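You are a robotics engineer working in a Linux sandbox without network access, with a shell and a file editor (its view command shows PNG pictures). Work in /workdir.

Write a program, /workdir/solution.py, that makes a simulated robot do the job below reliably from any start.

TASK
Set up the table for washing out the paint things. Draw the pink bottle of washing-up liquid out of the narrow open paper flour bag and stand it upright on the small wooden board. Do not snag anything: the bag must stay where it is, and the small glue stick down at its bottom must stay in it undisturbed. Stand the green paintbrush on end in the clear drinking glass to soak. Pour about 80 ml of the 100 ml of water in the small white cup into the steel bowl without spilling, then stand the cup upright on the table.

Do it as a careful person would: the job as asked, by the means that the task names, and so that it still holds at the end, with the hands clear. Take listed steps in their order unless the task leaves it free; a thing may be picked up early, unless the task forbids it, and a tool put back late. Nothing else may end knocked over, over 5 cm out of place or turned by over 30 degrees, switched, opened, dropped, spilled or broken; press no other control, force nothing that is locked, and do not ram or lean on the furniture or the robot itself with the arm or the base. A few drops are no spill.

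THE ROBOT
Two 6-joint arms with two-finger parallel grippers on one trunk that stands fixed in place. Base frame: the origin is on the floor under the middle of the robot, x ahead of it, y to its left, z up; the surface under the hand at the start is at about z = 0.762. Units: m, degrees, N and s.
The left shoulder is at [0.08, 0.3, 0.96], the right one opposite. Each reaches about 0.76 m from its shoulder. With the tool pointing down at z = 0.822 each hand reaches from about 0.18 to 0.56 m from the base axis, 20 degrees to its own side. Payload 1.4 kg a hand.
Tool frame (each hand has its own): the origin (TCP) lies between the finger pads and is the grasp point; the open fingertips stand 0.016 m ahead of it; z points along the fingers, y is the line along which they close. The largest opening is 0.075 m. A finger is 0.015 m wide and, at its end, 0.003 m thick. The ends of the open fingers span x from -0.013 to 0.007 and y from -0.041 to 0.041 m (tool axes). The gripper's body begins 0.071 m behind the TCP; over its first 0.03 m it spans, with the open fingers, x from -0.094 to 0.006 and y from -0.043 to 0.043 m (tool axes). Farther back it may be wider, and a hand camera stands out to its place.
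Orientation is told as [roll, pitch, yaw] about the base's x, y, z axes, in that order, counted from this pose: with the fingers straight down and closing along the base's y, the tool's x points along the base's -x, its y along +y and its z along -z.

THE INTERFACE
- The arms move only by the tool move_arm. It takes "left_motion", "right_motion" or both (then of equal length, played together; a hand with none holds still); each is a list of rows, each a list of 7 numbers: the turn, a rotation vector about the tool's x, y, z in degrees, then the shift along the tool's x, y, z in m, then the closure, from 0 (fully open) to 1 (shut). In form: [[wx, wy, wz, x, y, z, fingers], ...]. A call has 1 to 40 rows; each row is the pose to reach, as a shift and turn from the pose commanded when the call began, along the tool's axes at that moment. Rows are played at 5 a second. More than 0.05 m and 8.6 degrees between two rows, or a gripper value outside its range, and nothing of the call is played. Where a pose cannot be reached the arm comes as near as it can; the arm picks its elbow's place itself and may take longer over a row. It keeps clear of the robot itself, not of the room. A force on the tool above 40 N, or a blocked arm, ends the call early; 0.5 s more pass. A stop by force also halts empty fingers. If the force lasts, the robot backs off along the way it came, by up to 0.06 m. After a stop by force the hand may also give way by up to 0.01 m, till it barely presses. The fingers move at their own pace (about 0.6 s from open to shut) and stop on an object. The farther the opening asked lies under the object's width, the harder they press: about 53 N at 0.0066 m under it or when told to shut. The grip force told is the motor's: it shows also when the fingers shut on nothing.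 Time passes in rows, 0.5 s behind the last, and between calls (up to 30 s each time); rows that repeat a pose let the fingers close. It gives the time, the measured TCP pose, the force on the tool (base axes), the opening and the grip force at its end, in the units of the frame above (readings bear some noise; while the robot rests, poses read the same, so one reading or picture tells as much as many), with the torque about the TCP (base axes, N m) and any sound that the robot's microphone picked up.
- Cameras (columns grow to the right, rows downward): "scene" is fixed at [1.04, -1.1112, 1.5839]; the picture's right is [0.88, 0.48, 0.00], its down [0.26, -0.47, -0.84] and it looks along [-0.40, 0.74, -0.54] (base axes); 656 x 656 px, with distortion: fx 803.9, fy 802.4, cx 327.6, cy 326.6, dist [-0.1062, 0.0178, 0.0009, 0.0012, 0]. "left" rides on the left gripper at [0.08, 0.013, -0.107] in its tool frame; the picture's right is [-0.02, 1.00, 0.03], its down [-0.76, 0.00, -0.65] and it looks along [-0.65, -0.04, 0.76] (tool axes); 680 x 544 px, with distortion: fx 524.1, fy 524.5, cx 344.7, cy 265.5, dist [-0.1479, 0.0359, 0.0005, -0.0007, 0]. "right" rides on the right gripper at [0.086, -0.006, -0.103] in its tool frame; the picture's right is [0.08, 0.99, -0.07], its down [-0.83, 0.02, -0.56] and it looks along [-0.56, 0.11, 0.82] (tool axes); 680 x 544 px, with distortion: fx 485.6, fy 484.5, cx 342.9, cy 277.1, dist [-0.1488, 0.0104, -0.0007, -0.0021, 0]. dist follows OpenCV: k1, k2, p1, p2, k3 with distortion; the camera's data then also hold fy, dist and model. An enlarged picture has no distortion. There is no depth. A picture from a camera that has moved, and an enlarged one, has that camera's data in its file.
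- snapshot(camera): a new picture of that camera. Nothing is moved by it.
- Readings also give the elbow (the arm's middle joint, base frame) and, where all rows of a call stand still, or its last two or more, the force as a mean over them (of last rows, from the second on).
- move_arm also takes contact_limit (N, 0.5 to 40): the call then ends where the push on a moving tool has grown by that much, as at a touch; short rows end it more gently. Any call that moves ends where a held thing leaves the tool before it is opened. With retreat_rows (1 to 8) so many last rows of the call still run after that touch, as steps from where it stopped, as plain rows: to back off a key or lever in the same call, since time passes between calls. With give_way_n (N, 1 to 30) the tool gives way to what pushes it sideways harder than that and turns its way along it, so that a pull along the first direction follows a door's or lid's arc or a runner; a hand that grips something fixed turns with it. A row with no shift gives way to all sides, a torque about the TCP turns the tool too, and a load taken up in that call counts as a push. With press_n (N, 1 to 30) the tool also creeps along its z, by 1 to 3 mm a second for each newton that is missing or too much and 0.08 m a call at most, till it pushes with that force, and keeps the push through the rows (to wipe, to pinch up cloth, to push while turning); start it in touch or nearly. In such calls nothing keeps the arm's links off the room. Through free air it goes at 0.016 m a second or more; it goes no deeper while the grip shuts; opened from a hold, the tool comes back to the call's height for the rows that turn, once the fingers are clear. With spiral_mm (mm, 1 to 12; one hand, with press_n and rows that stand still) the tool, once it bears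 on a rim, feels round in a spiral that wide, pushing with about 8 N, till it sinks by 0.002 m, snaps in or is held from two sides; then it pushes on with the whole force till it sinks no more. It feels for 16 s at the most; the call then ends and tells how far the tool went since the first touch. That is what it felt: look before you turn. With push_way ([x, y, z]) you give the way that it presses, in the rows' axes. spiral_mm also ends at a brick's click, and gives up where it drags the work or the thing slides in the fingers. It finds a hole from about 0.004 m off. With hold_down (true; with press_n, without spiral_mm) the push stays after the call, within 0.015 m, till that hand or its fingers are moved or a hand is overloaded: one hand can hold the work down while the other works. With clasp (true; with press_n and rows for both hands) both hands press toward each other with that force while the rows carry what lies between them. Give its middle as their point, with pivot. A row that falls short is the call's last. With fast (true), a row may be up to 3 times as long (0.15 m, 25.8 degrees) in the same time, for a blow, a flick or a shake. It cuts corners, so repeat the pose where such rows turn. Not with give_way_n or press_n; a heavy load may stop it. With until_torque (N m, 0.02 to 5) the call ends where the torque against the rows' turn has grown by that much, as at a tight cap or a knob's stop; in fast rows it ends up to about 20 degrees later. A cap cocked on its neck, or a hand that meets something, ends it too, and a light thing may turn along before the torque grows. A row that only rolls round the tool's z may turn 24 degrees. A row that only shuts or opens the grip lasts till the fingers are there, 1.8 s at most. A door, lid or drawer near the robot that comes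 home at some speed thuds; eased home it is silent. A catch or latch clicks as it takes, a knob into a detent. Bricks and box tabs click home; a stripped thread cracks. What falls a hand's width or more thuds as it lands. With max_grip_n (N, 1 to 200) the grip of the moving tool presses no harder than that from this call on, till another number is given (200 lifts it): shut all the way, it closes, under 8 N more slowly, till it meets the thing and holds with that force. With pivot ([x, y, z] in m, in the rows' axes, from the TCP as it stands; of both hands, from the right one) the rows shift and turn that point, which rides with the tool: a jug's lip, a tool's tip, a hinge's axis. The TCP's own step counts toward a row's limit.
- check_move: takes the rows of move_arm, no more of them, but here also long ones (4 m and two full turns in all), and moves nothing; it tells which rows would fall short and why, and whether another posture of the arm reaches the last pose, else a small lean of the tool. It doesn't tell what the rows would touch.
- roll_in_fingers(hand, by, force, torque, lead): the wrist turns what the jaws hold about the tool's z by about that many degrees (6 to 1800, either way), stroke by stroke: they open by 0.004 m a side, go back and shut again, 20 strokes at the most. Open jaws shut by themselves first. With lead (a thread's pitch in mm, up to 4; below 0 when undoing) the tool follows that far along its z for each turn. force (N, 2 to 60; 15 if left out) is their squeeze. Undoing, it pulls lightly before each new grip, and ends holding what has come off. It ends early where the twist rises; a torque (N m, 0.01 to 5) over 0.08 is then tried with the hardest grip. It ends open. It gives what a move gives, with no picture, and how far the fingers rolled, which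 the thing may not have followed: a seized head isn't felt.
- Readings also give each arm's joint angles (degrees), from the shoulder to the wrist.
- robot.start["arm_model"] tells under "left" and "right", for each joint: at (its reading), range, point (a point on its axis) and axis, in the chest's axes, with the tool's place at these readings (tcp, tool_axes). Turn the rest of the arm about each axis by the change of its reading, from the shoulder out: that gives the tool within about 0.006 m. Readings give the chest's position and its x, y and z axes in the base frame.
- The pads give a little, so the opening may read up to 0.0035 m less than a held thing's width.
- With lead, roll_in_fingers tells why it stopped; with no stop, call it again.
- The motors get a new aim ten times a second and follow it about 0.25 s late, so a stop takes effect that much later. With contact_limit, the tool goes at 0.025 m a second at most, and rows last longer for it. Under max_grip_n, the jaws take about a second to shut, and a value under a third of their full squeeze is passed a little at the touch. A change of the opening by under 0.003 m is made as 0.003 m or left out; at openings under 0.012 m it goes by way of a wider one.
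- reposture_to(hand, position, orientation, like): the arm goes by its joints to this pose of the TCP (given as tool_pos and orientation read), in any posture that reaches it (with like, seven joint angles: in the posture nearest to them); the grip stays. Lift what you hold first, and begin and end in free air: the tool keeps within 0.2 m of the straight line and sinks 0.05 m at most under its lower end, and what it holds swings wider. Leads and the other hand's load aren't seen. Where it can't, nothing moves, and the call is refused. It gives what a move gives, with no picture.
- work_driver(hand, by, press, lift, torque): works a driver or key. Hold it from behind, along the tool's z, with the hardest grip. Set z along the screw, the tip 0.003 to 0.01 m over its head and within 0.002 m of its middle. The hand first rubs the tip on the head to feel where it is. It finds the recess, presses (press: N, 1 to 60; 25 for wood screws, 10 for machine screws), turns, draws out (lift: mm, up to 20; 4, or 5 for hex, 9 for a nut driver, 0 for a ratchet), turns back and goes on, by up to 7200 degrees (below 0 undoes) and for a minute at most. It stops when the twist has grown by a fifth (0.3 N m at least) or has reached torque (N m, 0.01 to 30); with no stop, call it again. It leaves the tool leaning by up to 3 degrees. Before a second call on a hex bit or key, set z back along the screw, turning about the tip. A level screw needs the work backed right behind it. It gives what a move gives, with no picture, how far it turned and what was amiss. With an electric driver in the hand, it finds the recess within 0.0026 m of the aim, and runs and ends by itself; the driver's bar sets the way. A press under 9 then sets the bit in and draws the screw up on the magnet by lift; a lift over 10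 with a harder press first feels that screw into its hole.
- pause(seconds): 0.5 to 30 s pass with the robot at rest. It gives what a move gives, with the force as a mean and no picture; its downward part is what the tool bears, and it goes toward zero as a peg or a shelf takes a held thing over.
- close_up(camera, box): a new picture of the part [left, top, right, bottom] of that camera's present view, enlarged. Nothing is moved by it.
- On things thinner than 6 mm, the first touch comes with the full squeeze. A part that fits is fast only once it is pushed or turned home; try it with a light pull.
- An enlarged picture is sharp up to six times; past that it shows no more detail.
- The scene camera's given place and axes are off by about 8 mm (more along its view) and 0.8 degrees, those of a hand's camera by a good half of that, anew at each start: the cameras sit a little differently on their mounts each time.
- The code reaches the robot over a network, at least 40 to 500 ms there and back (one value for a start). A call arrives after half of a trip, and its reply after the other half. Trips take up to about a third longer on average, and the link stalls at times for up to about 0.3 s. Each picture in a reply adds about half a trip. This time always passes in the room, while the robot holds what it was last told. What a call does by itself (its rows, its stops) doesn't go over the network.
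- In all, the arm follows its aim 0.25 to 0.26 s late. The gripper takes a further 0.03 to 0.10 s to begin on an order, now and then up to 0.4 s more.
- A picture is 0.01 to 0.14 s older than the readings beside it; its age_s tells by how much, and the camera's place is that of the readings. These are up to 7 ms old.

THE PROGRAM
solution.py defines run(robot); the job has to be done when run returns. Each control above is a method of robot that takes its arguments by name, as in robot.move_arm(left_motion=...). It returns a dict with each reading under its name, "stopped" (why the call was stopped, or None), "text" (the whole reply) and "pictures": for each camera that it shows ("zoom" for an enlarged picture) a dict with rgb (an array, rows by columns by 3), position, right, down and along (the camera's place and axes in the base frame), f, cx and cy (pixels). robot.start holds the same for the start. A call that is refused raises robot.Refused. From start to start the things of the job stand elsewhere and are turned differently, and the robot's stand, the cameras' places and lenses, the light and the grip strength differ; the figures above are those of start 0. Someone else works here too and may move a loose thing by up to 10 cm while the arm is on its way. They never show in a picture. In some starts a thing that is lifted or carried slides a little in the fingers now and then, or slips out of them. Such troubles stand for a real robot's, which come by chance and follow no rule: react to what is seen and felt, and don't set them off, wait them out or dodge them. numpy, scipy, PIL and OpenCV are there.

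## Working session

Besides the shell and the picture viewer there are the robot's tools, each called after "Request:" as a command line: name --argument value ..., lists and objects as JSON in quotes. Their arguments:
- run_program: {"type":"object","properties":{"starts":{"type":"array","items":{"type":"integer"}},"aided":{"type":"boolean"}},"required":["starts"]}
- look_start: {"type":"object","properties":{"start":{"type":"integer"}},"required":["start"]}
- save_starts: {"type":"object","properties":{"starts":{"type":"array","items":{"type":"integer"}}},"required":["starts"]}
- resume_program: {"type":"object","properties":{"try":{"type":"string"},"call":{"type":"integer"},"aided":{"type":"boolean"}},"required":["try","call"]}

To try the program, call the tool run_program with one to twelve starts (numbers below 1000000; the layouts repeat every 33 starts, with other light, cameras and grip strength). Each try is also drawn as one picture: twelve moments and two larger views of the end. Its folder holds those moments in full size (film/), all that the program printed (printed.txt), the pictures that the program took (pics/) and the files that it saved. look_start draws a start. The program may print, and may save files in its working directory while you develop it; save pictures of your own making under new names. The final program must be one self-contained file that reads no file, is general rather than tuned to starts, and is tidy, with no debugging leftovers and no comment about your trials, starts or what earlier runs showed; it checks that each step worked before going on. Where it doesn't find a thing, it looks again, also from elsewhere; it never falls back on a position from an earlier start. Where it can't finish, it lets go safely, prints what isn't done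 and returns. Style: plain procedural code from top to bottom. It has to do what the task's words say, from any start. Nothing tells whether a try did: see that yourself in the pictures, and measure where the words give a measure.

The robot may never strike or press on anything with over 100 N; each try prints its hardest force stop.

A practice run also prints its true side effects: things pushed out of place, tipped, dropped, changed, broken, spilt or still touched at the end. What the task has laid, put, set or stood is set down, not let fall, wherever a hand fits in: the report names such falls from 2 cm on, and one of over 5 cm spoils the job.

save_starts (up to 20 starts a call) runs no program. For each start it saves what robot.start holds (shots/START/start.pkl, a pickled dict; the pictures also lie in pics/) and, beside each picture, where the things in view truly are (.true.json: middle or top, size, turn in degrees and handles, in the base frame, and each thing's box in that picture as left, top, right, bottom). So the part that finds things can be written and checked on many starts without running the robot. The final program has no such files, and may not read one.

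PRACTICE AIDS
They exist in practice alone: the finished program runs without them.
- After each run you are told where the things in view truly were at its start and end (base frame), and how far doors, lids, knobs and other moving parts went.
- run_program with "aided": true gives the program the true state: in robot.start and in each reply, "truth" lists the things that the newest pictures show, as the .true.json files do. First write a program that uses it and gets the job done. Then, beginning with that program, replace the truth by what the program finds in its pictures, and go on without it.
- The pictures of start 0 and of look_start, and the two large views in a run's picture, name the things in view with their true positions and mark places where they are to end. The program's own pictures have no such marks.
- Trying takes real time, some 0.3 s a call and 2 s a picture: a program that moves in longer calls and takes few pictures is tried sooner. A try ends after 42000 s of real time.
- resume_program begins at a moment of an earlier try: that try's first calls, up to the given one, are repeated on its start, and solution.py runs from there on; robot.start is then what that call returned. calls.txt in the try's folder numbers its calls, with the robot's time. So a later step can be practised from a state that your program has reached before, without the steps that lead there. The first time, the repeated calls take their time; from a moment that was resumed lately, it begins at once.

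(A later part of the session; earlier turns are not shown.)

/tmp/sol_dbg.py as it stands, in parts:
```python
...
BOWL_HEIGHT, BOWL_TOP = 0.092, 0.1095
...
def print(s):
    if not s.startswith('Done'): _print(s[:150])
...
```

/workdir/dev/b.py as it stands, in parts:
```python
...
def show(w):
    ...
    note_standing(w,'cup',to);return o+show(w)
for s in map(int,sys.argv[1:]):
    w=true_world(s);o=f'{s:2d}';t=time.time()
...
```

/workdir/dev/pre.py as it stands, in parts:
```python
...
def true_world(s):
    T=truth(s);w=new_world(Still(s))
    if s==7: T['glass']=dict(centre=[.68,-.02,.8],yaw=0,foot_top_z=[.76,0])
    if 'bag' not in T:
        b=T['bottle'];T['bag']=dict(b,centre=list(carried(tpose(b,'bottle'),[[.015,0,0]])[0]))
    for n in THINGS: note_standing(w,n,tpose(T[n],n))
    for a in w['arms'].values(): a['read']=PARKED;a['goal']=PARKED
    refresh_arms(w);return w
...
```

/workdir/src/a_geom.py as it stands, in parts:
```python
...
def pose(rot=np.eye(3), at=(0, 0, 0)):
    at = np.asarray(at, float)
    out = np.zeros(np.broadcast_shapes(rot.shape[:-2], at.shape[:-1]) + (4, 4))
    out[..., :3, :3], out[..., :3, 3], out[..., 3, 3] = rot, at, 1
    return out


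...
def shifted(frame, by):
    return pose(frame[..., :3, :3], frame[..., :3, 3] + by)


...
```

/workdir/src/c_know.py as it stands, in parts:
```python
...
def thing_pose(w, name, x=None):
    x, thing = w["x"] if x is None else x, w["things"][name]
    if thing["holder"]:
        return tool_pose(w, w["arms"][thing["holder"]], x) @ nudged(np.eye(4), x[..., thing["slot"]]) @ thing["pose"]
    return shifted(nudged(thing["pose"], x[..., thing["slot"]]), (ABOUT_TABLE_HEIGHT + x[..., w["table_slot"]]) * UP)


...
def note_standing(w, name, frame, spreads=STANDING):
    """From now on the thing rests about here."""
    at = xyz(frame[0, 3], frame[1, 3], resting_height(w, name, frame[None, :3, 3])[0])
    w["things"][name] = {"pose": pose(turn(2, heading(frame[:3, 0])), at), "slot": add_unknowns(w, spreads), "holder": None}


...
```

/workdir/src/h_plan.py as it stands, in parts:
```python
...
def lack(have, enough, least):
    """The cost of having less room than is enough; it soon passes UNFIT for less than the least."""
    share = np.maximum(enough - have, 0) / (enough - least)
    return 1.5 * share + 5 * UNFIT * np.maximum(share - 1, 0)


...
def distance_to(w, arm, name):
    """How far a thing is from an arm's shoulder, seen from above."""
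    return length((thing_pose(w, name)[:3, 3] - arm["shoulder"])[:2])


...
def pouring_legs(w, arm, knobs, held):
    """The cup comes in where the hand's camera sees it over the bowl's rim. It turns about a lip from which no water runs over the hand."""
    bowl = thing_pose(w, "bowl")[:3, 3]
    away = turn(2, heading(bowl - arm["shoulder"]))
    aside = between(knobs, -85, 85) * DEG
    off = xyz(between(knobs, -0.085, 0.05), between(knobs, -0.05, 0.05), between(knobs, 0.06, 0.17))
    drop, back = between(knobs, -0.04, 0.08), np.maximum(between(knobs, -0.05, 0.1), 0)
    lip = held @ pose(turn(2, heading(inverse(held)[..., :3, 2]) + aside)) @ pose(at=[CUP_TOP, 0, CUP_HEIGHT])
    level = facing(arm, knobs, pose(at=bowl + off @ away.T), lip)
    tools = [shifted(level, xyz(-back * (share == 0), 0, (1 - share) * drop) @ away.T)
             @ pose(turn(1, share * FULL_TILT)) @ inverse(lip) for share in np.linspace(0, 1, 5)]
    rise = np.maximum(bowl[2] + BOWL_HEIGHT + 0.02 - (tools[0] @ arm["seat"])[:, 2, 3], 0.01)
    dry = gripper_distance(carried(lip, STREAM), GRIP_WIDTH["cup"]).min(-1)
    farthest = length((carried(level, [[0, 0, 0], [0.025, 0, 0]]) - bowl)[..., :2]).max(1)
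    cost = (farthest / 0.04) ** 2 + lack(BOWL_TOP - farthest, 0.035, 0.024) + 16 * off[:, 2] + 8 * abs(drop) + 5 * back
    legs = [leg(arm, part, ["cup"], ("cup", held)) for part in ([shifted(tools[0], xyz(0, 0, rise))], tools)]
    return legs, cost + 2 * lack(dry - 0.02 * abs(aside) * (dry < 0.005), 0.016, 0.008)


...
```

```bash
cd /workdir && cat src/a_geom.py src/b_vision.py
```

```text
"""Set up the table for washing paint things: bottle onto the board, brush into the glass, water into the bowl."""
import cv2
import numpy as np
from scipy.spatial.transform import Rotation

# Lengths are in metres and angles in radians. A pose is a 4 x 4 matrix; most helpers also take stacks of them.
DEG = np.pi / 180
UP = np.array([0.0, 0.0, 1.0])


# ---------------------------------------------------------------- poses

def turn(axis, angle):
    """Rotation about the x (0), y (1) or z (2) axis."""
    angle = np.asarray(angle, float)
    i, j = (axis + 1) % 3, (axis + 2) % 3
    rot = np.zeros(angle.shape + (3, 3))
    rot[..., axis, axis] = 1
    rot[..., i, i] = rot[..., j, j] = np.cos(angle)
    rot[..., j, i] = np.sin(angle)
    rot[..., i, j] = -np.sin(angle)
    return rot


def from_vector(vector):
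    vector = np.array(vector, float)
    return Rotation.from_rotvec(vector.reshape(-1, 3)).as_matrix().reshape(vector.shape + (3,))


def to_vector(rot):
    return Rotation.from_matrix(rot.reshape(-1, 3, 3)).as_rotvec().reshape(rot.shape[:-1])


def pose(rot=np.eye(3), at=(0, 0, 0)):
    at = np.asarray(at, float)
    out = np.zeros(np.broadcast_shapes(rot.shape[:-2], at.shape[:-1]) + (4, 4))
    out[..., :3, :3], out[..., :3, 3], out[..., 3, 3] = rot, at, 1
    return out


def inverse(frame):
    rot = np.swapaxes(frame[..., :3, :3], -1, -2)
    return pose(rot, -(rot @ frame[..., :3, 3:])[..., 0])


def carried(frame, points):
    """Points given in a frame, in the axes that the frame is given in."""
    return np.asarray(points) @ np.swapaxes(frame[..., :3, :3], -1, -2) + frame[..., None, :3, 3]


def shifted(frame, by):
    return pose(frame[..., :3, :3], frame[..., :3, 3] + by)


def nudged(frame, change):
    """The frame shifted by change[:3] and turned about its own origin by change[3:]."""
    return pose(from_vector(change[..., 3:]) @ frame[..., :3, :3], frame[..., :3, 3] + change[..., :3])


def difference(a, b):
    """The change that nudges frame a onto frame b."""
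    rot = b[..., :3, :3] @ np.swapaxes(a[..., :3, :3], -1, -2)
    return np.concatenate([b[..., :3, 3] - a[..., :3, 3], to_vector(rot)], -1)


def xyz(x, y, z):
    return np.stack(np.broadcast_arrays(x, y, z), -1).astype(float)


def length(vector):
    return np.sqrt(np.einsum("...i,...i->...", vector, vector))


def unit(vector):
    return vector / (length(vector)[..., None] + 1e-12)


def heading(vector):
    return np.arctan2(vector[..., 1], vector[..., 0])


# ---------------------------------------------------------------- the arms

UPPER_ARM, FOREARM, ELBOW_CRANK, WRIST, SHOULDER_OUT = 0.264, 0.2522, 13.76 * DEG, 0.0739, 0.02
WRIST_TO_TCP = np.array([0.044, 0.0, 0.1664])
SHOULDER_LEAN = -0.89 * DEG
# The elbow is kept a little bent, for the arm wavers when it is stretched out.
JOINT_LOW = np.array([-148, -88, 24.5, -88, 2, -118]) * DEG
JOINT_HIGH = np.array([173, 118, 175, 88, 178, 118]) * DEG
WIDEST_GAP = 0.075

# The motors' stiffness (N m a radian) and friction, and how the joints give and rattle beyond what the motors read.
STIFFNESS = np.array([80.0, 80, 80, 10, 10, 10])
FRICTION = np.array([0.2, 0.03, 0.08, 0.25, 0.27, 0.27]) * DEG
FRICTION_PER_TORQUE = np.array([0, 0.075, 0.07, 0.11, 0.5, 0]) * DEG
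GIVE = np.array([0, 0.05, 0.02, 0.33, 0.29, 0.3]) * DEG
PLAY = np.array([0.11, 0.11, 0.11, 0.13, 0.17, 0.0]) * DEG
OWN_WEIGHT = np.array([0, 21.0, 15.5, 12.0, 8.0, 8.0])


def arm_frames(arm, q):
    """Frames at the six joints, then the tool's, for joint angles q."""
    side = arm["side"]
    steps = [(turn(2, side * q[..., 0]), [0, 0, 0]),
             (turn(1, q[..., 1]), [SHOULDER_OUT, 0, 0]),
             (turn(1, q[..., 2] - ELBOW_CRANK), [0, 0, UPPER_ARM]),
             (turn(1, q[..., 3] + ELBOW_CRANK), [0, 0, FOREARM]),
             (turn(0, side * (q[..., 4] - np.pi / 2)), [0, 0, WRIST]),
             (turn(2, side * q[..., 5]), [0, 0, 0]),
             (np.eye(3), WRIST_TO_TCP)]
    frames = [arm["base"]]
    for step in steps:
        frames.append(frames[-1] @ pose(*step))
    return frames[1:]


def tool_at(arm, q):
    return arm_frames(arm, q)[-1]


def joints_for(arm, tool):
    """Joint angles that give a tool pose, limits aside. Where the arm is too short, it is stretched toward the pose."""
    side, tool = arm["side"], inverse(arm["base"]) @ tool
    wrist = tool[..., :3, 3] - tool[..., :3, :3] @ WRIST_TO_TCP
    swing = heading(wrist)
    rot = turn(2, -swing) @ tool[..., :3, :3]
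    pitch = (np.arctan2(rot[..., 0, 2], rot[..., 2, 2]) + 1) % (2 * np.pi) - 1
    out = length(wrist[..., :2]) - SHOULDER_OUT - WRIST * np.sin(pitch)
    up = wrist[..., 2] - WRIST * np.cos(pitch)
    cosine = (out ** 2 + up ** 2 - UPPER_ARM ** 2 - FOREARM ** 2) / (2 * UPPER_ARM * FOREARM)
    bend = np.arccos(np.clip(cosine, -1, 0.978))
    lean = np.arctan2(out, up) - np.arctan2(FOREARM * np.sin(bend), UPPER_ARM + FOREARM * np.cos(bend))
    elbow = bend + ELBOW_CRANK
    return np.stack([side * swing, lean, elbow, pitch - lean - elbow,
                     np.pi / 2 - side * np.arcsin(np.clip(rot[..., 1, 2], -1, 1)),
                     side * np.arctan2(rot[..., 1, 0], rot[..., 1, 1])], -1)


def joint_room(arm, q):
    """The least angle left to any joint limit; negative where the posture can't be had."""
    low, high = JOINT_LOW + np.maximum(arm["offsets"], 0), JOINT_HIGH + np.minimum(arm["offsets"], 0)
    return np.minimum(q - low, high - q).min(-1)


def room_at(arm, tools):
    """The joint room at tool poses, less a degree for each millimetre that the arm, from its true shoulder, is too short."""
    tools = shifted(tools, [max(arm["base"][0, 3] - arm["shoulder"][0], 0), 0, 0])
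    q = joints_for(arm, tools)
    return joint_room(arm, q) - 1000 * DEG * length((tool_at(arm, q) - tools)[..., :3, 3])


def levers(arm, q, point):
    """Torque on each joint from one newton of weight hanging at a point of the tool."""
    frames = arm_frames(arm, q)
    at = carried(frames[-1], [point])[..., 0, :]
    signs = [arm["side"], 1, 1, 1, arm["side"], arm["side"]]
    return np.stack([-sign * np.cross(frame[..., :3, axis], at - frame[..., :3, 3])[..., 2]
                     for frame, axis, sign in zip(frames, [2, 1, 1, 1, 0, 2], signs)], -1)


def torques(arm, q, weight):
    """Torque on each joint from the arm's own weight and a load."""
    return OWN_WEIGHT * levers(arm, q, [-0.033, 0, -0.095]) + np.asarray(weight)[..., None] * levers(arm, q, arm["hook"])


def friction(arm, q, weight):
    """By how much each motor trails its order."""
    return FRICTION + FRICTION_PER_TORQUE * abs(torques(arm, q, weight))


def bending(arm, q, way, weight):
    """By how much the joints lie beyond their motors."""
    torque = torques(arm, q, weight)
    rattle = np.where(np.arange(6) == 0, -way, np.tanh(torque / 0.1))
    return GIVE * torque + PLAY * rattle


def pointing(azimuth, pitch):
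    """Tool axes with the fingers pitched below the horizontal, closing level, and the hand camera underneath."""
    return turn(2, azimuth) @ turn(1, np.pi / 2 + pitch)

# ---------------------------------------------------------------- the things' shapes

# A thing's frame lies in the middle of its foot with z up; the brush's lies in its middle with x toward the bristles.
CUP_HEIGHT, CUP_TOP, CUP_FOOT, CUP_WALL, CUP_FLOOR = 0.060, 0.0338, 0.0305, 0.0033, 0.005
BOWL_HEIGHT, BOWL_TOP = 0.092, 0.1095
GLASS_HEIGHT, GLASS_TOP, GLASS_FLOOR = 0.096, 0.0377, 0.009
BOTTLE_HEIGHT, COLLAR_HEIGHT, COLLAR_RADIUS = 0.225, 0.203, 0.015
BOARD_HALF = np.array([0.055, 0.09, 0.006])
BAG_HALF, BAG_FLOOR = np.array([0.0605, 0.0405, 0.094]), 0.003
BRUSH_HALF, BRUSH_RADIUS = 0.101, 0.0065

# Colour axes along which a thing stands out from what is behind it; ANY takes every kind of edge.
ANY = np.zeros(3)
LIGHT = unit(np.array([1.0, 1.0, 1.0]))
GREEN = unit(np.array([-1.0, 1.6, -0.6]))
PINK = unit(np.array([0.7, -1.2, 0.5]))
WOOD = unit(np.array([1.0, 0.1, -1.0]))

# The step in colour at which an edge counts half, for the things whose edges are faint.
CONTRAST = {"glass": 5.0, "bottle": 11.0}


def arc(radius, z, middle=0.0, half=np.pi):
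    angle = middle + np.linspace(-half, half, 49)
    return xyz(radius * np.cos(angle), radius * np.sin(angle), z)


def grazing(eye, radius, z, slope):
    """How far round from the eye's side a cone's wall turns out of sight."""
    return np.arccos(np.clip((radius + slope * (eye[2] - z)) / (length(eye[:2]) + 1e-9), -1, 1))


def flanks(eye, low, high):
    """The two outline edges of a cone's wall between two (radius, z) rings."""
    half = grazing(eye, *low, (high[0] - low[0]) / (high[1] - low[1]))
    radius, z = np.array([low, high]).T
    angles = [heading(eye) - half, heading(eye) + half] if 0.1 < half < 3.0 else []
    return [xyz(radius * np.cos(a), radius * np.sin(a), z) for a in angles]


def cup_edges(eye):
    front, half = heading(eye), grazing(eye, CUP_FOOT, 0, (CUP_TOP - CUP_FOOT) / CUP_HEIGHT)
    middle, top = UP * CUP_HEIGHT / 2, UP * CUP_HEIGHT
    edges = [(line, middle, ANY) for line in flanks(eye, (CUP_FOOT, 0), (CUP_TOP, CUP_HEIGHT))]
    near, far = (front, half), (front + np.pi, np.pi - half)
    edges.append((arc(CUP_FOOT, 0, *(near if eye[2] > 0 else far)), middle, ANY))
    edges.append((arc(CUP_TOP, CUP_HEIGHT, *(far if eye[2] > CUP_HEIGHT else near)), middle, ANY))
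    if eye[2] - CUP_HEIGHT > 0.1 * length(eye):
        edges.append((arc(CUP_TOP - CUP_WALL, CUP_HEIGHT), top, -LIGHT))
    return edges


def bowl_edges(eye):
    return [(arc(BOWL_TOP, BOWL_HEIGHT - 0.001), UP * BOWL_HEIGHT, ANY)]


def glass_edges(eye):
    front, half = heading(eye), grazing(eye, 0.0285, 0, 0.055)
    lines = flanks(eye, (0.0353, 0.055), (GLASS_TOP, 0.094)) + flanks(eye, (0.0293, 0.005), (0.0315, 0.043))
    lines += [arc(0.0363, GLASS_HEIGHT), arc(0.0285, 0.042), arc(0.0281, 0.001, front, half),
              arc(0.027, GLASS_FLOOR, front, half)]
    return [(line, UP * 0.05, ANY) for line in lines]


def bottle_edges(eye):
    front, half = heading(eye), grazing(eye, COLLAR_RADIUS, 0, 0)
    cap = flanks(eye, (COLLAR_RADIUS, 0.196), (COLLAR_RADIUS, 0.208)) + flanks(eye, (0.0097, 0.215), (0.009, 0.222))
    edges = [(line, UP * 0.21, ANY) for line in cap + [arc(0.0083, 0.2237, front + np.pi, np.pi - half)]]
    edges.append((arc(COLLAR_RADIUS, 0.195, front, 0.8 * half), UP * 0.21, -PINK))
    neck = [flanks(eye, (0.0175, 0.175), (0.014, 0.188))]
    return edges + [(line, UP * 0.18, PINK) for lines in neck for line in lines]


def rounded(half_x, half_y, corner):
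    """A rectangle with round corners, as a closed line and its outward directions."""
    angle = np.concatenate([np.linspace(k, k + 1, 6) for k in range(4)] + [[0.0]]) * np.pi / 2
    signs = np.repeat([[1, 1, 0], [-1, 1, 0], [-1, -1, 0], [1, -1, 0], [1, 1, 0]], [6, 6, 6, 6, 1], axis=0)
    outward = xyz(np.cos(angle), np.sin(angle), 0)
    return signs * xyz(half_x - corner, half_y - corner, 0) + corner * outward, outward


def board_edges(eye):
    line, outward = rounded(BOARD_HALF[0], BOARD_HALF[1], 0.0155)
    line[:, 2] = np.where(((eye - line) * outward).sum(1) > 0, 0.0015, 0.0105)
    return [(line, UP * 0.006, WOOD)]


def bag_edges(eye):
    ring, outward = rounded(0.058, 0.037, 0.012)
    bearing = heading((ring - eye) @ turn(2, heading(-eye)))
    facing = ((eye - ring) * outward).sum(1) > 0
    lines = [ring[k] + xyz(0, 0, [0.025, 0.165]) for k in (bearing.argmin(), bearing.argmax()) if facing.any()]
    lines += [ring[k:k + 2] + 0.005 * UP for k in np.flatnonzero(facing[:-1] & facing[1:])]
    return [(line, UP * 0.1, ANY) for line in lines + [ring + 0.1815 * UP]]


def brush_edges(eye):
    side = unit(np.cross([1.0, 0, 0], eye))
    toward = np.cross(side, [1.0, 0, 0])
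    across = np.linspace(-0.9, 0.9, 7)[:, None]
    near = BRUSH_RADIUS * (np.sin(across) * side + np.cos(across) * toward)
    edges = [(xyz([-0.097, 0.046], 0, 0) + s * BRUSH_RADIUS * side, 0 * UP, GREEN) for s in (-1, 1)]
    ends = [((near if eye[0] > -BRUSH_HALF else -near) + [-0.1, 0, 0], 0 * UP, GREEN),
            (near + [0.049, 0, 0], 0 * UP, GREEN)]
    return edges + 3 * ends


def finger_edges(eye):
    """The outline of the wide open fingers, in the tool's frame."""
    outer = np.array([[0.006, 0.0396, 0.0145], [0.007, 0.0439, -0.0135], [0.007, 0.0554, -0.041]])
    inner = np.array([[0.005, 0.0375, 0.0161], [-0.0087, 0.0375, 0.0155], [-0.0422, 0.0379, -0.032]])
    return [(line * [1, s, 1], xyz(0.007, s * 0.0375, -0.02), ANY) for line in (outer, inner) for s in (-1, 1)]


# For each thing: its edges as seen from an eye, and the middle and radius of a ball that holds them.
SHAPES = {"cup": (cup_edges, [0, 0, 0.03], 0.045), "bowl": (bowl_edges, [0, 0, 0.09], 0.11),
          "glass": (glass_edges, [0, 0, 0.05], 0.06), "bottle": (bottle_edges, [0, 0, 0.195], 0.035),
          "board": (board_edges, [0, 0, 0.006], 0.105), "brush": (brush_edges, [-0.02, 0, 0], 0.085),
          "bag": (bag_edges, [0, 0, 0.1], 0.115), "fingers": (finger_edges, [0, 0, -0.01], 0.06)}


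def edge_points(name, eye):
    """Evenly spaced points on a thing's edges, each with its tangent, a point on the inner side and its colour axis."""
    make, _, radius = SHAPES[name]
    parts = []
    for line, inside, colour in make(eye):
        run = np.r_[0, np.cumsum(length(np.diff(line, axis=0)))]
        count = int(round(run[-1] / (radius / 16)))
        at = (np.arange(count) + 0.5) / max(count, 1) * run[-1]
        k = np.searchsorted(run, at)
        tangent = unit(line[k] - line[k - 1])
        parts.append(np.broadcast_arrays(line[k] + tangent * (at - run[k])[:, None], tangent, inside, colour))
    return np.concatenate(parts, 1)


# ---------------------------------------------------------------- measuring in pictures

def told_camera(picture):
    u, _, vt = np.linalg.svd(np.array([picture["right"], picture["down"], picture["along"]]).T)
    return pose(u @ vt, picture["position"])


def pixels(picture, points):
    """Where points in the camera's own axes show in a picture; far outside it for those beside or behind the lens."""
    depth = np.maximum(points[..., 2], 1e-4)
    x, y = points[..., 0] / depth, points[..., 1] / depth
    k1, k2, p1, p2, k3 = picture.get("dist", np.zeros(5))
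    r = np.minimum(x * x + y * y, 1.5)
    gain = 1 + r * (k1 + r * (k2 + r * k3))
    skew = 2 * np.clip(p2 * x + p1 * y, -0.01, 0.01)
    return np.stack([picture["f"] * (x * (gain + skew) + p2 * r) + picture["cx"],
                     picture.get("fy", picture["f"]) * (y * (gain + skew) + p1 * r) + picture["cy"]], -1)


def in_picture(picture, points, margin=3):
    at = pixels(picture, points)
    return ((at > margin) & (at < np.array(picture["rgb"].shape[1::-1]) - 1 - margin)).all(-1)


def sample(image, at):
    """The image's values at an array of (column, row) places."""
    count = at.size // 2
    rows = np.zeros((count // 256 + 1, 256, 2), np.float32)
    rows.reshape(-1, 2)[:count] = np.clip(at, -1e4, 1e4).reshape(-1, 2)
    out = cv2.remap(image, rows, None, cv2.INTER_LINEAR, borderMode=cv2.BORDER_REPLICATE)
    return out.reshape((-1,) + image.shape[2:])[:count].reshape(at.shape[:-1] + image.shape[2:])


def straight_view(picture, middle, radius, slack):
    """The part of a picture around a point as an ideal camera aimed at that point would show it."""
    along = unit(middle)
    right = unit(np.cross([0, 1.0, 0], along))
    axes = np.array([right, np.cross(along, right), along]).T
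    focal = min(110 * length(middle) / radius, 1.2 * picture["f"])
    half = int(focal * np.tan(min(1.15 * (radius + slack) / length(middle), 0.95))) + 12
    grid = (np.arange(2 * half + 1) - half) / focal
    rgb = cv2.GaussianBlur(picture["rgb"].astype(np.float32), (0, 0), max(0.4 * picture["f"] / focal, 0.3))
    image = sample(rgb, pixels(picture, xyz(grid[None], grid[:, None], 1) @ axes.T))
    return {"rgb": image, "f": focal, "cx": half, "cy": half, "axes": axes}


def slopes(image, blur):
    """The image's colour gradients along columns and rows, scaled to the height of a step."""
    smooth = cv2.GaussianBlur(image, (0, 0), blur)
    return [cv2.Sobel(smooth, cv2.CV_32F, *order, scale=0.31 * np.hypot(blur, 1.0)) for order in ((1, 0), (0, 1))]


def edge_strength(gradients, at, normal, colour, contrast):
    """0 to 1: how clearly an edge with this outward normal and colour shows at each place."""
    gx, gy = (sample(g, at) for g in gradients)
    across = gx * normal[..., :1] + gy * normal[..., 1:]
    along = gx * normal[..., 1:] - gy * normal[..., :1]
    coloured = colour.any(-1)
    step = np.where(coloured, np.maximum(-(across * colour).sum(-1), 0), length(across))
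    skew = np.where(coloured, abs((along * colour).sum(-1)), length(along))
    step = np.maximum(step - 1.5 * skew, 0)
    return step / (step + contrast)


def outline_in(view, frame, model):
    """Pixel places and outward normals of a thing's edge points."""
    points, tangents, insides, _ = model
    at, ahead, inside = (pixels(view, carried(frame, p)) for p in (points, points + 1e-3 * tangents, insides))
    normal = unit(ahead - at)[..., ::-1] * [1, -1]
    return at, normal * np.where(((at - inside) * normal).sum(-1) < 0, -1, 1)[..., None]


def best_shift(view, frame, model, middle, slack, contrast):
    """Slide a thing's outline over the view, at several distances, and give the pose where it fits best."""
    centre = carried(frame, [middle])[0]
    span = slack * view["f"] / centre[2]
    step = np.clip(span / 22, 1.5, 4.0)
    gradients = slopes(view["rgb"], 0.6 * step)
    grid = np.arange(-int(span / step), int(span / step) + 1) * step
    shifts = np.stack(np.meshgrid(grid, grid), -1).reshape(-1, 2)
    shifts = shifts[length(shifts) <= span + 1e-6].astype(np.float32)
    depths = int(min(0.6 * slack, 0.02) / centre[2] / 0.03)
    best = (-1.0, frame)
    for nearer in np.arange(-depths, depths + 1) * 0.03:
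        trial = shifted(frame, -nearer * centre)
        at, normal = (a.astype(np.float32) for a in outline_in(view, trial, model))
        score = edge_strength(gradients, at + shifts[:, None], normal, model[3].astype(np.float32), contrast).mean(1)
        if score.max() > best[0]:
            best = (score.max(), shifted(trial, np.r_[shifts[score.argmax()], 0] * centre[2] * (1 - nearer) / view["f"]))
    return best[1]


def measure(picture, name, guess, slack, unhidden, tilt=3 * DEG, least=0.4):
    """Fit a thing's edges near a guessed pose in the camera's axes.

    Gives the pose, the information matrix of a nudge to it, and the share of edge points that were found
    (less if those that run one way are missing); None if less than the least share of the thing is in sight.
    """
    _, middle, radius = SHAPES[name]
    contrast = CONTRAST.get(name, 15.0)

    def in_sight(frame):
        model = edge_points(name, inverse(frame)[:3, 3])
        points = carried(frame, model[0])
        keep = in_picture(picture, points) & unhidden(points)
        return model[:, keep] if keep.mean() > least else None

    model = in_sight(guess)
    if model is None:
        return None
    view = straight_view(picture, carried(guess, [middle])[0], radius, slack)
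    aim = pose(view["axes"])
    first = frame = best_shift(view, inverse(aim) @ guess, model, middle, slack, contrast)
    gradients = slopes(view["rgb"], 0.8)
    offsets = np.arange(-10, 10.1, 0.5)
    prior = np.diag(np.repeat([0.01 + 0.02 * length(guess[:3, 3]), tilt], 3) ** -2.0)
    to_middle = pose(at=middle)
    for width in (4.0, 3.0, 2.5, 2.0, 1.5, 1.2, 1.0, 1.0):
        if width in (4.0, 2.0):
            model = in_sight(aim @ frame)
            if model is None:
                return None
        at, normal = outline_in(view, frame, model)
        strength = edge_strength(gradients, at[:, None] + offsets[:, None] * normal[:, None],
                                 normal[:, None], model[3][:, None], contrast)
        before, here, after = strength[:, :-2], strength[:, 1:-1], strength[:, 2:]
        peak_at = offsets[1:-1] + 0.25 * np.clip((after - before) / (2 * here - before - after + 1e-6), -1, 1)
        pull = ((here > before) & (here >= after)) * here ** 2 * np.exp(-0.5 * (peak_at / width) ** 2)
        miss = (pull * peak_at).sum(1) / (pull.sum(1) + 1e-9)
        weight = pull.sum(1) / (pull.sum(1) + 0.1)
        trials = nudged(frame @ to_middle, 1e-5 * np.eye(6)) @ inverse(to_middle)
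        slope = ((pixels(view, carried(trials, model[0])) - at) * normal).sum(-1).T / 1e-5
        information = slope.T @ (weight[:, None] * slope) / (2.5 * width) ** 2
        drift = difference(first @ to_middle, frame @ to_middle)
        change = np.linalg.solve(information + prior, slope.T @ (weight * miss) / (2.5 * width) ** 2 - prior @ drift)
        frame = nudged(frame @ to_middle, change) @ inverse(to_middle)
    both = np.kron(np.eye(2), view["axes"])
    spare = 3 * np.eye(2)
    by_direction = np.linalg.solve(normal.T @ normal + spare, normal.T @ (weight[:, None] * normal) + spare / 2)
    found = min(weight.mean(), 0.25 + np.linalg.eigvals(by_direction).real.min())
    return {"pose": aim @ frame, "information": both @ information @ both.T, "found": found,
            "mean": weight.mean(),  #DBG
            "dbg": (view, at, weight), "dbg2": (model, frame, normal, miss, slope),  #DBG
            }
```

```bash
cd /workdir && cat src/e_look.py src/g_find.py; cat dev/pre.py
```

```text
# ---------------------------------------------------------------- looking

def camera_now(w, camera):
    if camera == "scene":
        return camera_pose(w, w["lenses"]["scene"], w["x"])
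    arm = w["arms"][camera]
    return tool_at(arm, arm["q"]) @ camera_seat(w, arm)


def visible(w, camera, points, name):
    """Whether a camera, where it now is, has a free line of sight to points of a thing."""
    free = in_the_open(w, camera, camera_now(w, camera)[:3, 3], points, name)
    if camera != "scene":
        arm = w["arms"][camera]
        free &= ~behind_gripper(camera_seat(w, arm)[:3, 3], carried(inverse(tool_at(arm, arm["q"])), points), arm["gap"], 0.04)
    return free


def share_in_sight(w, camera, name):
    frame, eye = thing_pose(w, name), camera_now(w, camera)
    points = carried(frame, edge_points(name, (inverse(frame) @ eye)[:3, 3])[0])
    return (in_picture(w["lenses"][camera], carried(inverse(eye), points)) & visible(w, camera, points, name)).mean()


def take_picture(w, camera, middle=None, radius=0.0):
    """A new picture; given a ball, one that is enlarged to it."""
    lens, box = w["lenses"][camera], None
    if middle is not None:
        centre = carried(inverse(camera_now(w, camera)), [middle])[0]
        size = np.array(lens["rgb"].shape[1::-1])
        half = max(radius * lens["f"] * length(centre) / max(centre[2], 0.01) ** 2, 45)
        if half < 0.36 * size.min():
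            at = np.clip(pixels(lens, centre), half, size - 1 - half)
            box = [int(v) for v in np.r_[at - half, at + half]]
    reply = w["robot"].close_up(camera=camera, box=box) if box else w["robot"].snapshot(camera=camera)
    log_pic(w, camera, reply)  #DBG
    return dict(reply["pictures"]["zoom" if box else camera], camera=camera)


def picture_of(w, camera, name, frame, slack):
    return take_picture(w, camera, carried(frame, [SHAPES[name][1]])[0], 1.2 * SHAPES[name][2] + slack)


def fit_in(w, picture, name, frame, slack, **options):
    """Measure a thing near a pose in the room."""
    eye = camera_pose(w, picture, w["x"])
    fit = measure(picture, name, inverse(eye) @ frame, slack,
                  lambda points: visible(w, picture["camera"], carried(eye, points), name), **options)
    log_fit(w, picture, name, fit)  #DBG
    return fit


def is_good(fit):
    return fit is not None and fit["found"] > GOOD_FIT


def sight(w, picture, name):
    """Measure a thing where it is believed to be. Gives "there", "gone" or "unclear"."""
    slack = min(0.008 + 3 * doubt(w, picture, name), 0.1)
    options = {"tilt": 8 * DEG, "least": 0.2} if w["things"][name]["holder"] else {}
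    fit = fit_in(w, picture, name, thing_pose(w, name), slack, **options)
    if is_good(fit) and (name != "bowl" or fit["found"] > GOOD_FIT + 0.08):
        return "there" if add_sighting(w, picture, name, fit) else "unclear"
    return "gone" if fit and fit["found"] < NO_FIT and share_in_sight(w, picture["camera"], name) > 0.75 else "unclear"


def sight_all(w, camera):
    """Take one picture and measure all that should be in it. Gives the names of the things that are there."""
    picture = take_picture(w, camera)
    return [name for name in ("bowl", "board", "cup", "bottle", "glass", "brush")
            if name in w["things"] and share_in_sight(w, camera, name) > 0.55 and sight(w, picture, name) == "there"]


def likely_places(w, picture, name, around=None):
    """Try a resting thing's outline all over the table, or around a point, and give the poses where it fits best."""
    _, middle, radius = SHAPES[name]
    eye = camera_pose(w, picture, w["x"])
    step = 0.004 if radius < 0.1 else 0.009
    x, y = np.meshgrid(np.arange(-0.05, 1.0, step), np.arange(-1.05, 1.05, step))
    places = xyz(x.ravel(), y.ravel(), table_height(w))
    keep = length(abs(places[:, :2]) - [0.06, 0.3]) < 0.9 if around is None else length((places - around)[:, :2]) < 0.16
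    places = places[keep]
    places = places[elbow_room(w, places, name) > {"bag": -1, "bottle": -1, "brush": -0.03}.get(name, 0.018)]
    places[:, 2] += resting_height(w, name, places)
    centres = carried(inverse(eye), places + middle[2] * UP)
    keep = in_picture(picture, centres) & (centres[:, 2] > 1.5 * radius)
    places, centres = places[keep], centres[keep]
    if len(places) == 0:
        return []
    scale = picture["f"] / np.median(centres[:, 2])
    rgb = picture["rgb"].astype(np.float32)
    yaws = heading(eye[:3, 3] - places)[None]
    if name in ("bag", "board", "brush"):
        colour, size = {"bag": (LIGHT, 0.025), "board": (WOOD, 0.025), "brush": (GREEN, 0.004)}[name]
        tint = cv2.GaussianBlur(rgb @ colour, (0, 0), size * scale) - cv2.GaussianBlur(rgb @ colour, (0, 0), 2.5 * size * scale)
        places = places[np.argsort(-sample(tint, pixels(picture, centres)))[:1200 if name == "brush" else 5000]]
        yaws = np.arange(0, 2 * np.pi if name == "brush" else np.pi, 10 * step + 0.03)[:, None] + np.zeros(len(places))
    frames = pose(turn(2, yaws), places).reshape(-1, 4, 4)
    scores = outline_scores(picture, name, inverse(eye) @ frames, slopes(rgb, max(0.45 * step * scale, 0.6)))
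    order = np.argsort(-scores)[:600]
    frames = frames[order[visible(w, picture["camera"], frames[order, :3, 3] + UP * max(middle[2], 0.06), name)]]
    best = []
    while len(frames) and len(best) < 4:
        best.append(frames[0])
        frames = frames[length(frames[:, :3, 3] - frames[0, :3, 3]) > 0.6 * radius]
    return best


def outline_scores(picture, name, frames, gradients):
    """How well a thing's outline fits at each of many poses in the camera's axes; the poor ones are dropped early."""
    eyes = inverse(frames)[:, :3, 3]
    sectors = np.round(heading(eyes) / 0.5) + 20 * np.round(unit(eyes)[:, 2] / 0.25)
    groups = [np.flatnonzero(sectors == sector) for sector in np.unique(sectors)]
    models = [edge_points(name, eyes[group].mean(0)).astype(np.float32) for group in groups]
    scores, frames = np.ones(len(frames)), frames.astype(np.float32)
    for every, count in ((9, len(frames)), (3, 15000), (1, 3000)):
        least = np.sort(scores)[-min(count, len(scores))]
        scores[scores < least] = -1
        for group, model in zip(groups, models):
            group = group[scores[group] >= least]
            if len(group):
                at, normal = outline_in(picture, frames[group], model[:, ::every])
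                scores[group] = edge_strength(gradients, at, normal, model[3, ::every], CONTRAST.get(name, 15.0)).mean(1)
    return scores


def bristles_first(w, picture, frame):
    """The brush's pose or the same handle the other way round, whichever has the pale bristles at its end."""
    both = np.array([frame, frame @ pose(turn(2, np.pi), [-0.051, 0, 0])])
    spots = xyz(np.linspace(0.056, 0.096, 14), np.array([0, -0.018, 0.018])[:, None], 0).reshape(-1, 3)
    at = pixels(picture, carried(inverse(camera_pose(w, picture, w["x"])) @ both, spots))
    on, left, right = sample(picture["rgb"].astype(np.float32), at).reshape(2, 3, -1, 3).swapaxes(0, 1)
    return both[np.minimum(length(on - left), length(on - right)).mean(1).argmax()]


def search(w, picture, name, around=None):
    """Look for a thing in a picture and make sure of it in an enlarged one. True if it was found."""
    for frame in likely_places(w, picture, name, around):
        if any(other == name and length(frame[:3, 3] - at) < 0.3 * SHAPES[name][2] for other, at in w["mistaken"]):
            continue
        near = picture_of(w, picture["camera"], name, frame, 0.05)
        frame = bristles_first(w, near, frame) if name == "brush" else frame
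        fit = fit_in(w, near, name, frame, 0.012)
        if is_good(fit):
            before = dict(w["things"])
            note_standing(w, name, frame)
            if add_sighting(w, near, name, fit):
                return True
            w["things"] = before
    return False


# ---------------------------------------------------------------- finding the things

def aim_camera(w, arm, name, point, like=PARKED, distance=None, steep=False):
    """Bring a hand's camera to a free view of a point, in a posture near the one given. False if there is none."""
    q = like + w["dice"].normal(size=(30000, 6)) * [40, 20, 25, 35, 25, 15] * DEG
    q = q[joint_room(arm, q) > 3 * DEG]
    eyes = tool_at(arm, q) @ camera_seat(w, arm)
    seen = carried(inverse(eyes), [point])[:, 0]
    aside = length(unit(seen) - unit(np.array([0, -0.22, 1.0])))
    cost = length((q - like) * [0.5, 1.5, 1, 0.5, 0.5, 0.5]) + 2 * aside
    rise = unit(eyes[:, :3, 3] - point)[:, 2]
    cost += 12 * abs(rise - 0.85) if steep else 4 * np.maximum(0.5 - rise, 0)
    cost += 5 * abs(length(seen) - distance) if distance else 0
    best = np.argsort(np.where(aside < 0.2, cost, np.inf))[:min((aside < 0.2).sum(), 150)]
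    if len(best) == 0:
        return False
    around = point + 0.6 * SHAPES[name][2] * arc(1.0, 0)[:-1:8]
    hidden = np.array([1 - in_the_open(w, arm["name"], eye, around, name).mean() for eye in eyes[best, :3, 3]])
    usable = (hidden < 0.4) & (clearance(w, arm, q[best], load=load_of(w, arm)) > 0.04)
    if usable.any():
        travel(w, arm, q[best[np.where(usable, cost[best] + 3 * hidden, np.inf).argmin()]])
    return usable.any()


def free_arms(w, point):
    """The arms that hold nothing, the one nearest to a point first."""
    return sorted((arm for arm in w["arms"].values() if not load_of(w, arm)), key=lambda arm: length(point - arm["shoulder"]))


def middle_of(w, name):
    return carried(thing_pose(w, name), [SHAPES[name][1]])[0]


def search_anywhere(w, picture, name):
    """Search a whole picture for a thing; the bag and the bottle are first looked for by each other."""
    partner = {"bag": "bottle", "bottle": "bag"}.get(name)
    return (partner in w["things"] and search(w, picture, name, middle_of(w, partner))) or search(w, picture, name)


def search_missing(w, camera):
    picture = take_picture(w, camera)
    for name in THINGS:
        if name not in w["things"]:
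            search_anywhere(w, picture, name)


def cross_check(w, name):
    """Look from another side at what only the scene camera has shown, and search on if it proves to be something else."""
    for _ in range(3):
        if name not in w["things"] or any(seen["camera"] != "scene" for seen in sightings_of(w, name)):
            return
        arm = free_arms(w, middle_of(w, name))[0]
        if share_in_sight(w, arm["name"], name) < 0.8:
            if not aim_camera(w, arm, name, middle_of(w, name), distance=0.45) or name in sight_all(w, arm["name"]):
                return
        if look_at(w, arm["name"], name) != "gone":
            return
        log("  MISTAKEN", name, 1000 * thing_pose(w, name)[:3, 3])  #DBG
        w["mistaken"].append((name, thing_pose(w, name)[:3, 3]))
        for seen in sightings_of(w, name):
            seen["rows"], seen["values"] = 0 * seen["rows"], 0 * seen["values"]
        del w["things"][name]
        search_anywhere(w, take_picture(w, "scene"), name)


def search_from_above(w):
    """Look with the hands' cameras for what is still missing, first where the scene camera can't see."""
    x, y = np.meshgrid(np.arange(0.1, 0.9, 0.05), np.arange(-0.9, 0.9, 0.05))
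    spots = xyz(x.ravel(), y.ravel(), table_height(w) + 0.03)
    room = elbow_room(w, spots, None)
    chance = (room > 0.03) * np.where(visible(w, "scene", spots, None), 1.0, 5.0)
    if w["things"]:
        chance *= np.exp(-(length(spots - np.mean([middle_of(w, name) for name in w["things"]], 0)) / 0.35) ** 2)
    for _ in range(12):
        missing = [name for name in THINGS if name not in w["things"]]
        if not missing:
            break
        spot = spots[(np.exp(-(length(spots - spots[:, None]) / 0.1) ** 2) @ chance * (room > 0.03)).argmax()]
        arm = free_arms(w, spot)[0]
        chance[length(spots - spot) < 0.1] *= 0.3
        if aim_camera(w, arm, missing[0], spot, distance=0.5):
            sight_all(w, arm["name"])
            search_missing(w, arm["name"])
            shown = in_picture(w["lenses"][arm["name"]], carried(inverse(camera_now(w, arm["name"])), spots), 60)
            chance[shown & visible(w, arm["name"], spots, None)] *= 0.2


def survey(w):
    """Find the things that aren't known. Till then the arms keep high above the table."""
    w["headroom"], w["mistaken"] = 0.2, []
    try:
        search_missing(w, "scene")
        for arm in w["arms"].values():
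            marks = [name for name in ("bowl", "board", "cup", "bottle") if name in w["things"]]
            for name in sorted(marks, key=lambda name: length(middle_of(w, name) - arm["shoulder"]))[:2]:
                if not load_of(w, arm) and aim_camera(w, arm, name, middle_of(w, name), distance=0.5):
                    sight_all(w, arm["name"])
        for name in THINGS:
            cross_check(w, name)
        search_from_above(w)
    finally:
        w["headroom"] = 0.0


def look_at(w, camera, name):
    """What a camera, where it now is, shows of a thing's place: "there", "gone", "unclear" or "hidden"."""
    least = 0.5 if w["things"][name]["holder"] != camera else 0.36 if name == "cup" else 0.25
    if share_in_sight(w, camera, name) < least:
        return "hidden"
    return sight(w, picture_of(w, camera, name, thing_pose(w, name), 0.035), name)


def search_nearby(w, camera, name):
    middle = middle_of(w, name)
    return search(w, take_picture(w, camera, middle, 0.14 + SHAPES[name][2]), name, middle)


def review(w):
    """Look over the table for things that someone has moved."""
    there = sight_all(w, "scene") + w["finished"]
    for name in [name for name, thing in w["things"].items() if name not in there and not thing["holder"]]:
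        if share_in_sight(w, "scene", name) > 0.75 and look_at(w, "scene", name) != "there":
            search_nearby(w, "scene", name)


def locate(w, name, busy=None):
    """Make sure where a resting thing now is, with whichever camera can see it; the busy arm stays as it is."""
    if name not in w["things"]:
        raise RuntimeError(f"the {name} was not found")
    idle = [arm["name"] for arm in free_arms(w, middle_of(w, name)) if arm is not busy]
    verdicts = {}
    for camera in ([busy["name"]] if busy else []) + ["scene"] + idle:
        if camera in idle and share_in_sight(w, camera, name) < 0.8:
            aim_camera(w, w["arms"][camera], name, middle_of(w, name))
        verdicts[camera] = look_at(w, camera, name)
        if verdicts[camera] == "there":
            return
    log("  not confirmed:", name, verdicts)  #DBG
    cameras = [camera for camera in verdicts if share_in_sight(w, camera, name) > 0.75 or "gone" in verdicts.values()]
    if not any(search_nearby(w, camera, name) for camera in cameras) and "gone" in verdicts.values():
        del w["things"][name]
        raise RuntimeError(f"the {name} is no longer where it was")
import os;os.environ['OMP_NUM_THREADS']='1';os.environ['OPENBLAS_NUM_THREADS']='1'
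import sys,pickle,time,glob;sys.path.insert(0,'/workdir')
from tab import truth
from mont import mont
for _f in sorted(glob.glob('/workdir/src/*.py')): exec(compile(open(_f).read(),_f,'exec'))
np.set_printoptions(precision=2,suppress=True,linewidth=200)
FITS=[]
def log(*a): pass
def log_pic(*a): pass
def log_move(*a): pass
def log_fit(w,p,n,f):
    if f: FITS.append((n,f))
def tpose(t,n):
    c=np.array(t['centre'],float)
    if n!='brush': c[2]=t['foot_top_z'][0]
    return pose(turn(2,t['yaw']*DEG),c)
def dbgim(m,txt='',W=260):
    view,at,w=m['dbg'];im=np.clip(view['rgb'],0,255).astype(np.uint8);s=W/im.shape[0];im=cv2.resize(im,(W,W),interpolation=cv2.INTER_CUBIC)
    for a,k in zip(at,w): cv2.circle(im,tuple(np.round(((a+.5)*s-.5)*8).astype(int)),5,(0,255,255) if k>.5 else (255,0,0),-1,cv2.LINE_AA,3)
    cv2.putText(im,f"{m['found']:.2f} "+txt,(20,14),0,.45,(255,255,0));return im
class Still:
    def __init__(s,k): s.start=pickle.load(open(f'/workdir/shots/{k}/start.pkl','rb'))
    def snapshot(s,camera): return {'pictures':{camera:s.start['pictures'][camera]}}
    def close_up(s,camera,box): return {'pictures':{'zoom':s.start['pictures'][camera]}}
def true_world(s):
    T=truth(s);w=new_world(Still(s))
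    if s==7: T['glass']=dict(centre=[.68,-.02,.8],yaw=0,foot_top_z=[.76,0])
    if 'bag' not in T:
        b=T['bottle'];T['bag']=dict(b,centre=list(carried(tpose(b,'bottle'),[[.015,0,0]])[0]))
    for n in THINGS: note_standing(w,n,tpose(T[n],n))
    for a in w['arms'].values(): a['read']=PARKED;a['goal']=PARKED
    refresh_arms(w);return w
def loadrun(r):
    r=r.split('_');L=pickle.load(open(f'/workdir/runs/{int(r[0]):03d}_start{r[1]}/log.pkl','rb'));return L
def at_pic(L,i):
    l=L['pics'][i];w=pickle.loads(l['w']);w['lenses']=L['lenses'];p=dict(l['pic']);p['rgb']=cv2.imdecode(p['rgb'],1)[...,::-1].copy();return w,p
def unwrap(p,frame):
    eye=inverse(frame)[:3,3];z=np.arange(.062,-.004,-.00025)[:,None];a=heading(eye)+np.pi+np.linspace(-1,1,130);r=CUP_FOOT-CUP_WALL+(CUP_TOP-CUP_FOOT)*z/CUP_HEIGHT
    im=sample(p['rgb'].astype(np.float32),pixels(p,carried(frame,xyz(r*np.cos(a),r*np.sin(a),z).reshape(-1,3)))).reshape(len(z),-1,3)
    im=np.clip(im*230/np.percentile(im,97),0,255).astype(np.uint8)
    for k in range(0,61,5): im[8+4*(60-k),:8 if k%10==0 else 4]=(255,0,0)
    cv2.putText(im,'el%.0f'%(np.arcsin(unit(eye-.05*UP)[2])/DEG),(60,255),0,.4,(255,255,0));return im
_ap=at_pic
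def at_pic(L,i):
    w,p=_ap(L,i)
    for a in w['arms'].values():
        if 'stretch_slot' not in a: doubt_stretch(w,a)
    return w,p
_ap2=at_pic
def at_pic(L,i):
    w,p=_ap2(L,i)
    for a in w['arms'].values(): a.setdefault('zeroed_at',np.zeros((6,3)))
    return w,p
```

```bash
cd /workdir && cat > /tmp/c.py <<'E'
src=open('/workdir/dev/b.py').read().split("for s in map")[0];exec(src)
import inspect
code=open('/workdir/src/h_plan.py').read()
for tag,(a,b) in dict(old=(0.035,0.024),new=(0.055,0.04)).items():
  if tag!=sys.argv[1]: continue
  exec(code.replace("lack(BOWL_TOP - farthest, 0.035, 0.024)",f"lack(BOWL_TOP - farthest, 0.035, 0.024)+{0 if tag=='old' else 400}*np.maximum(farthest-0.055,0)"))
  for s,pulls in ((29,(37,45,80)),(9,(0,)),(0,(40,))):
    for pull in pulls:
        w=true_world(s);note_standing(w,'bottle',thing_pose(w,'board'));del w['things']['brush']
        note_standing(w,'bowl',shifted(thing_pose(w,'bowl'),[-pull/1000,0,0]))
        if s==9: note_standing(w,'cup',pose(at=[.567,.089,.76]))
        print(tag,s,pull,'%.3f'%distance_to(w,w['arms']['right'],'bowl'),show(w),flush=True)
E
(python3 /tmp/c.py old & python3 /tmp/c.py new; wait) | sort
```

```text
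new 0 40 0.695  r 6.3 direct p38 z21 sh5 psi-58 off52 h162-133
new 29 37 0.734  r 11.3 direct p36 z24 sh7 psi-74 off55 h159-119
new 29 45 0.726  r 10.3 direct p37 z25 sh6 psi-71 off54 h159-122
new 29 80 0.691  r 5.9 direct p39 z22 sh5 psi57 off50 h167-123
new 9 0 0.714  r 7.3 direct p37 z22 sh7 psi61 off53 h161-123
old 0 40 0.695  r 6.0 direct p41 z21 sh6 psi59 off55 h163-127
old 29 37 0.734  r 10.9 direct p37 z25 sh7 psi70 off64 h163-131
old 29 45 0.726  r 9.2 direct p38 z22 sh7 psi-63 off70 h163-135
old 29 80 0.691  r 5.6 direct p40 z21 sh5 psi58 off47 h161-120
old 9 0 0.714  r 7.3 direct p38 z22 sh6 psi60 off63 h167-134
```

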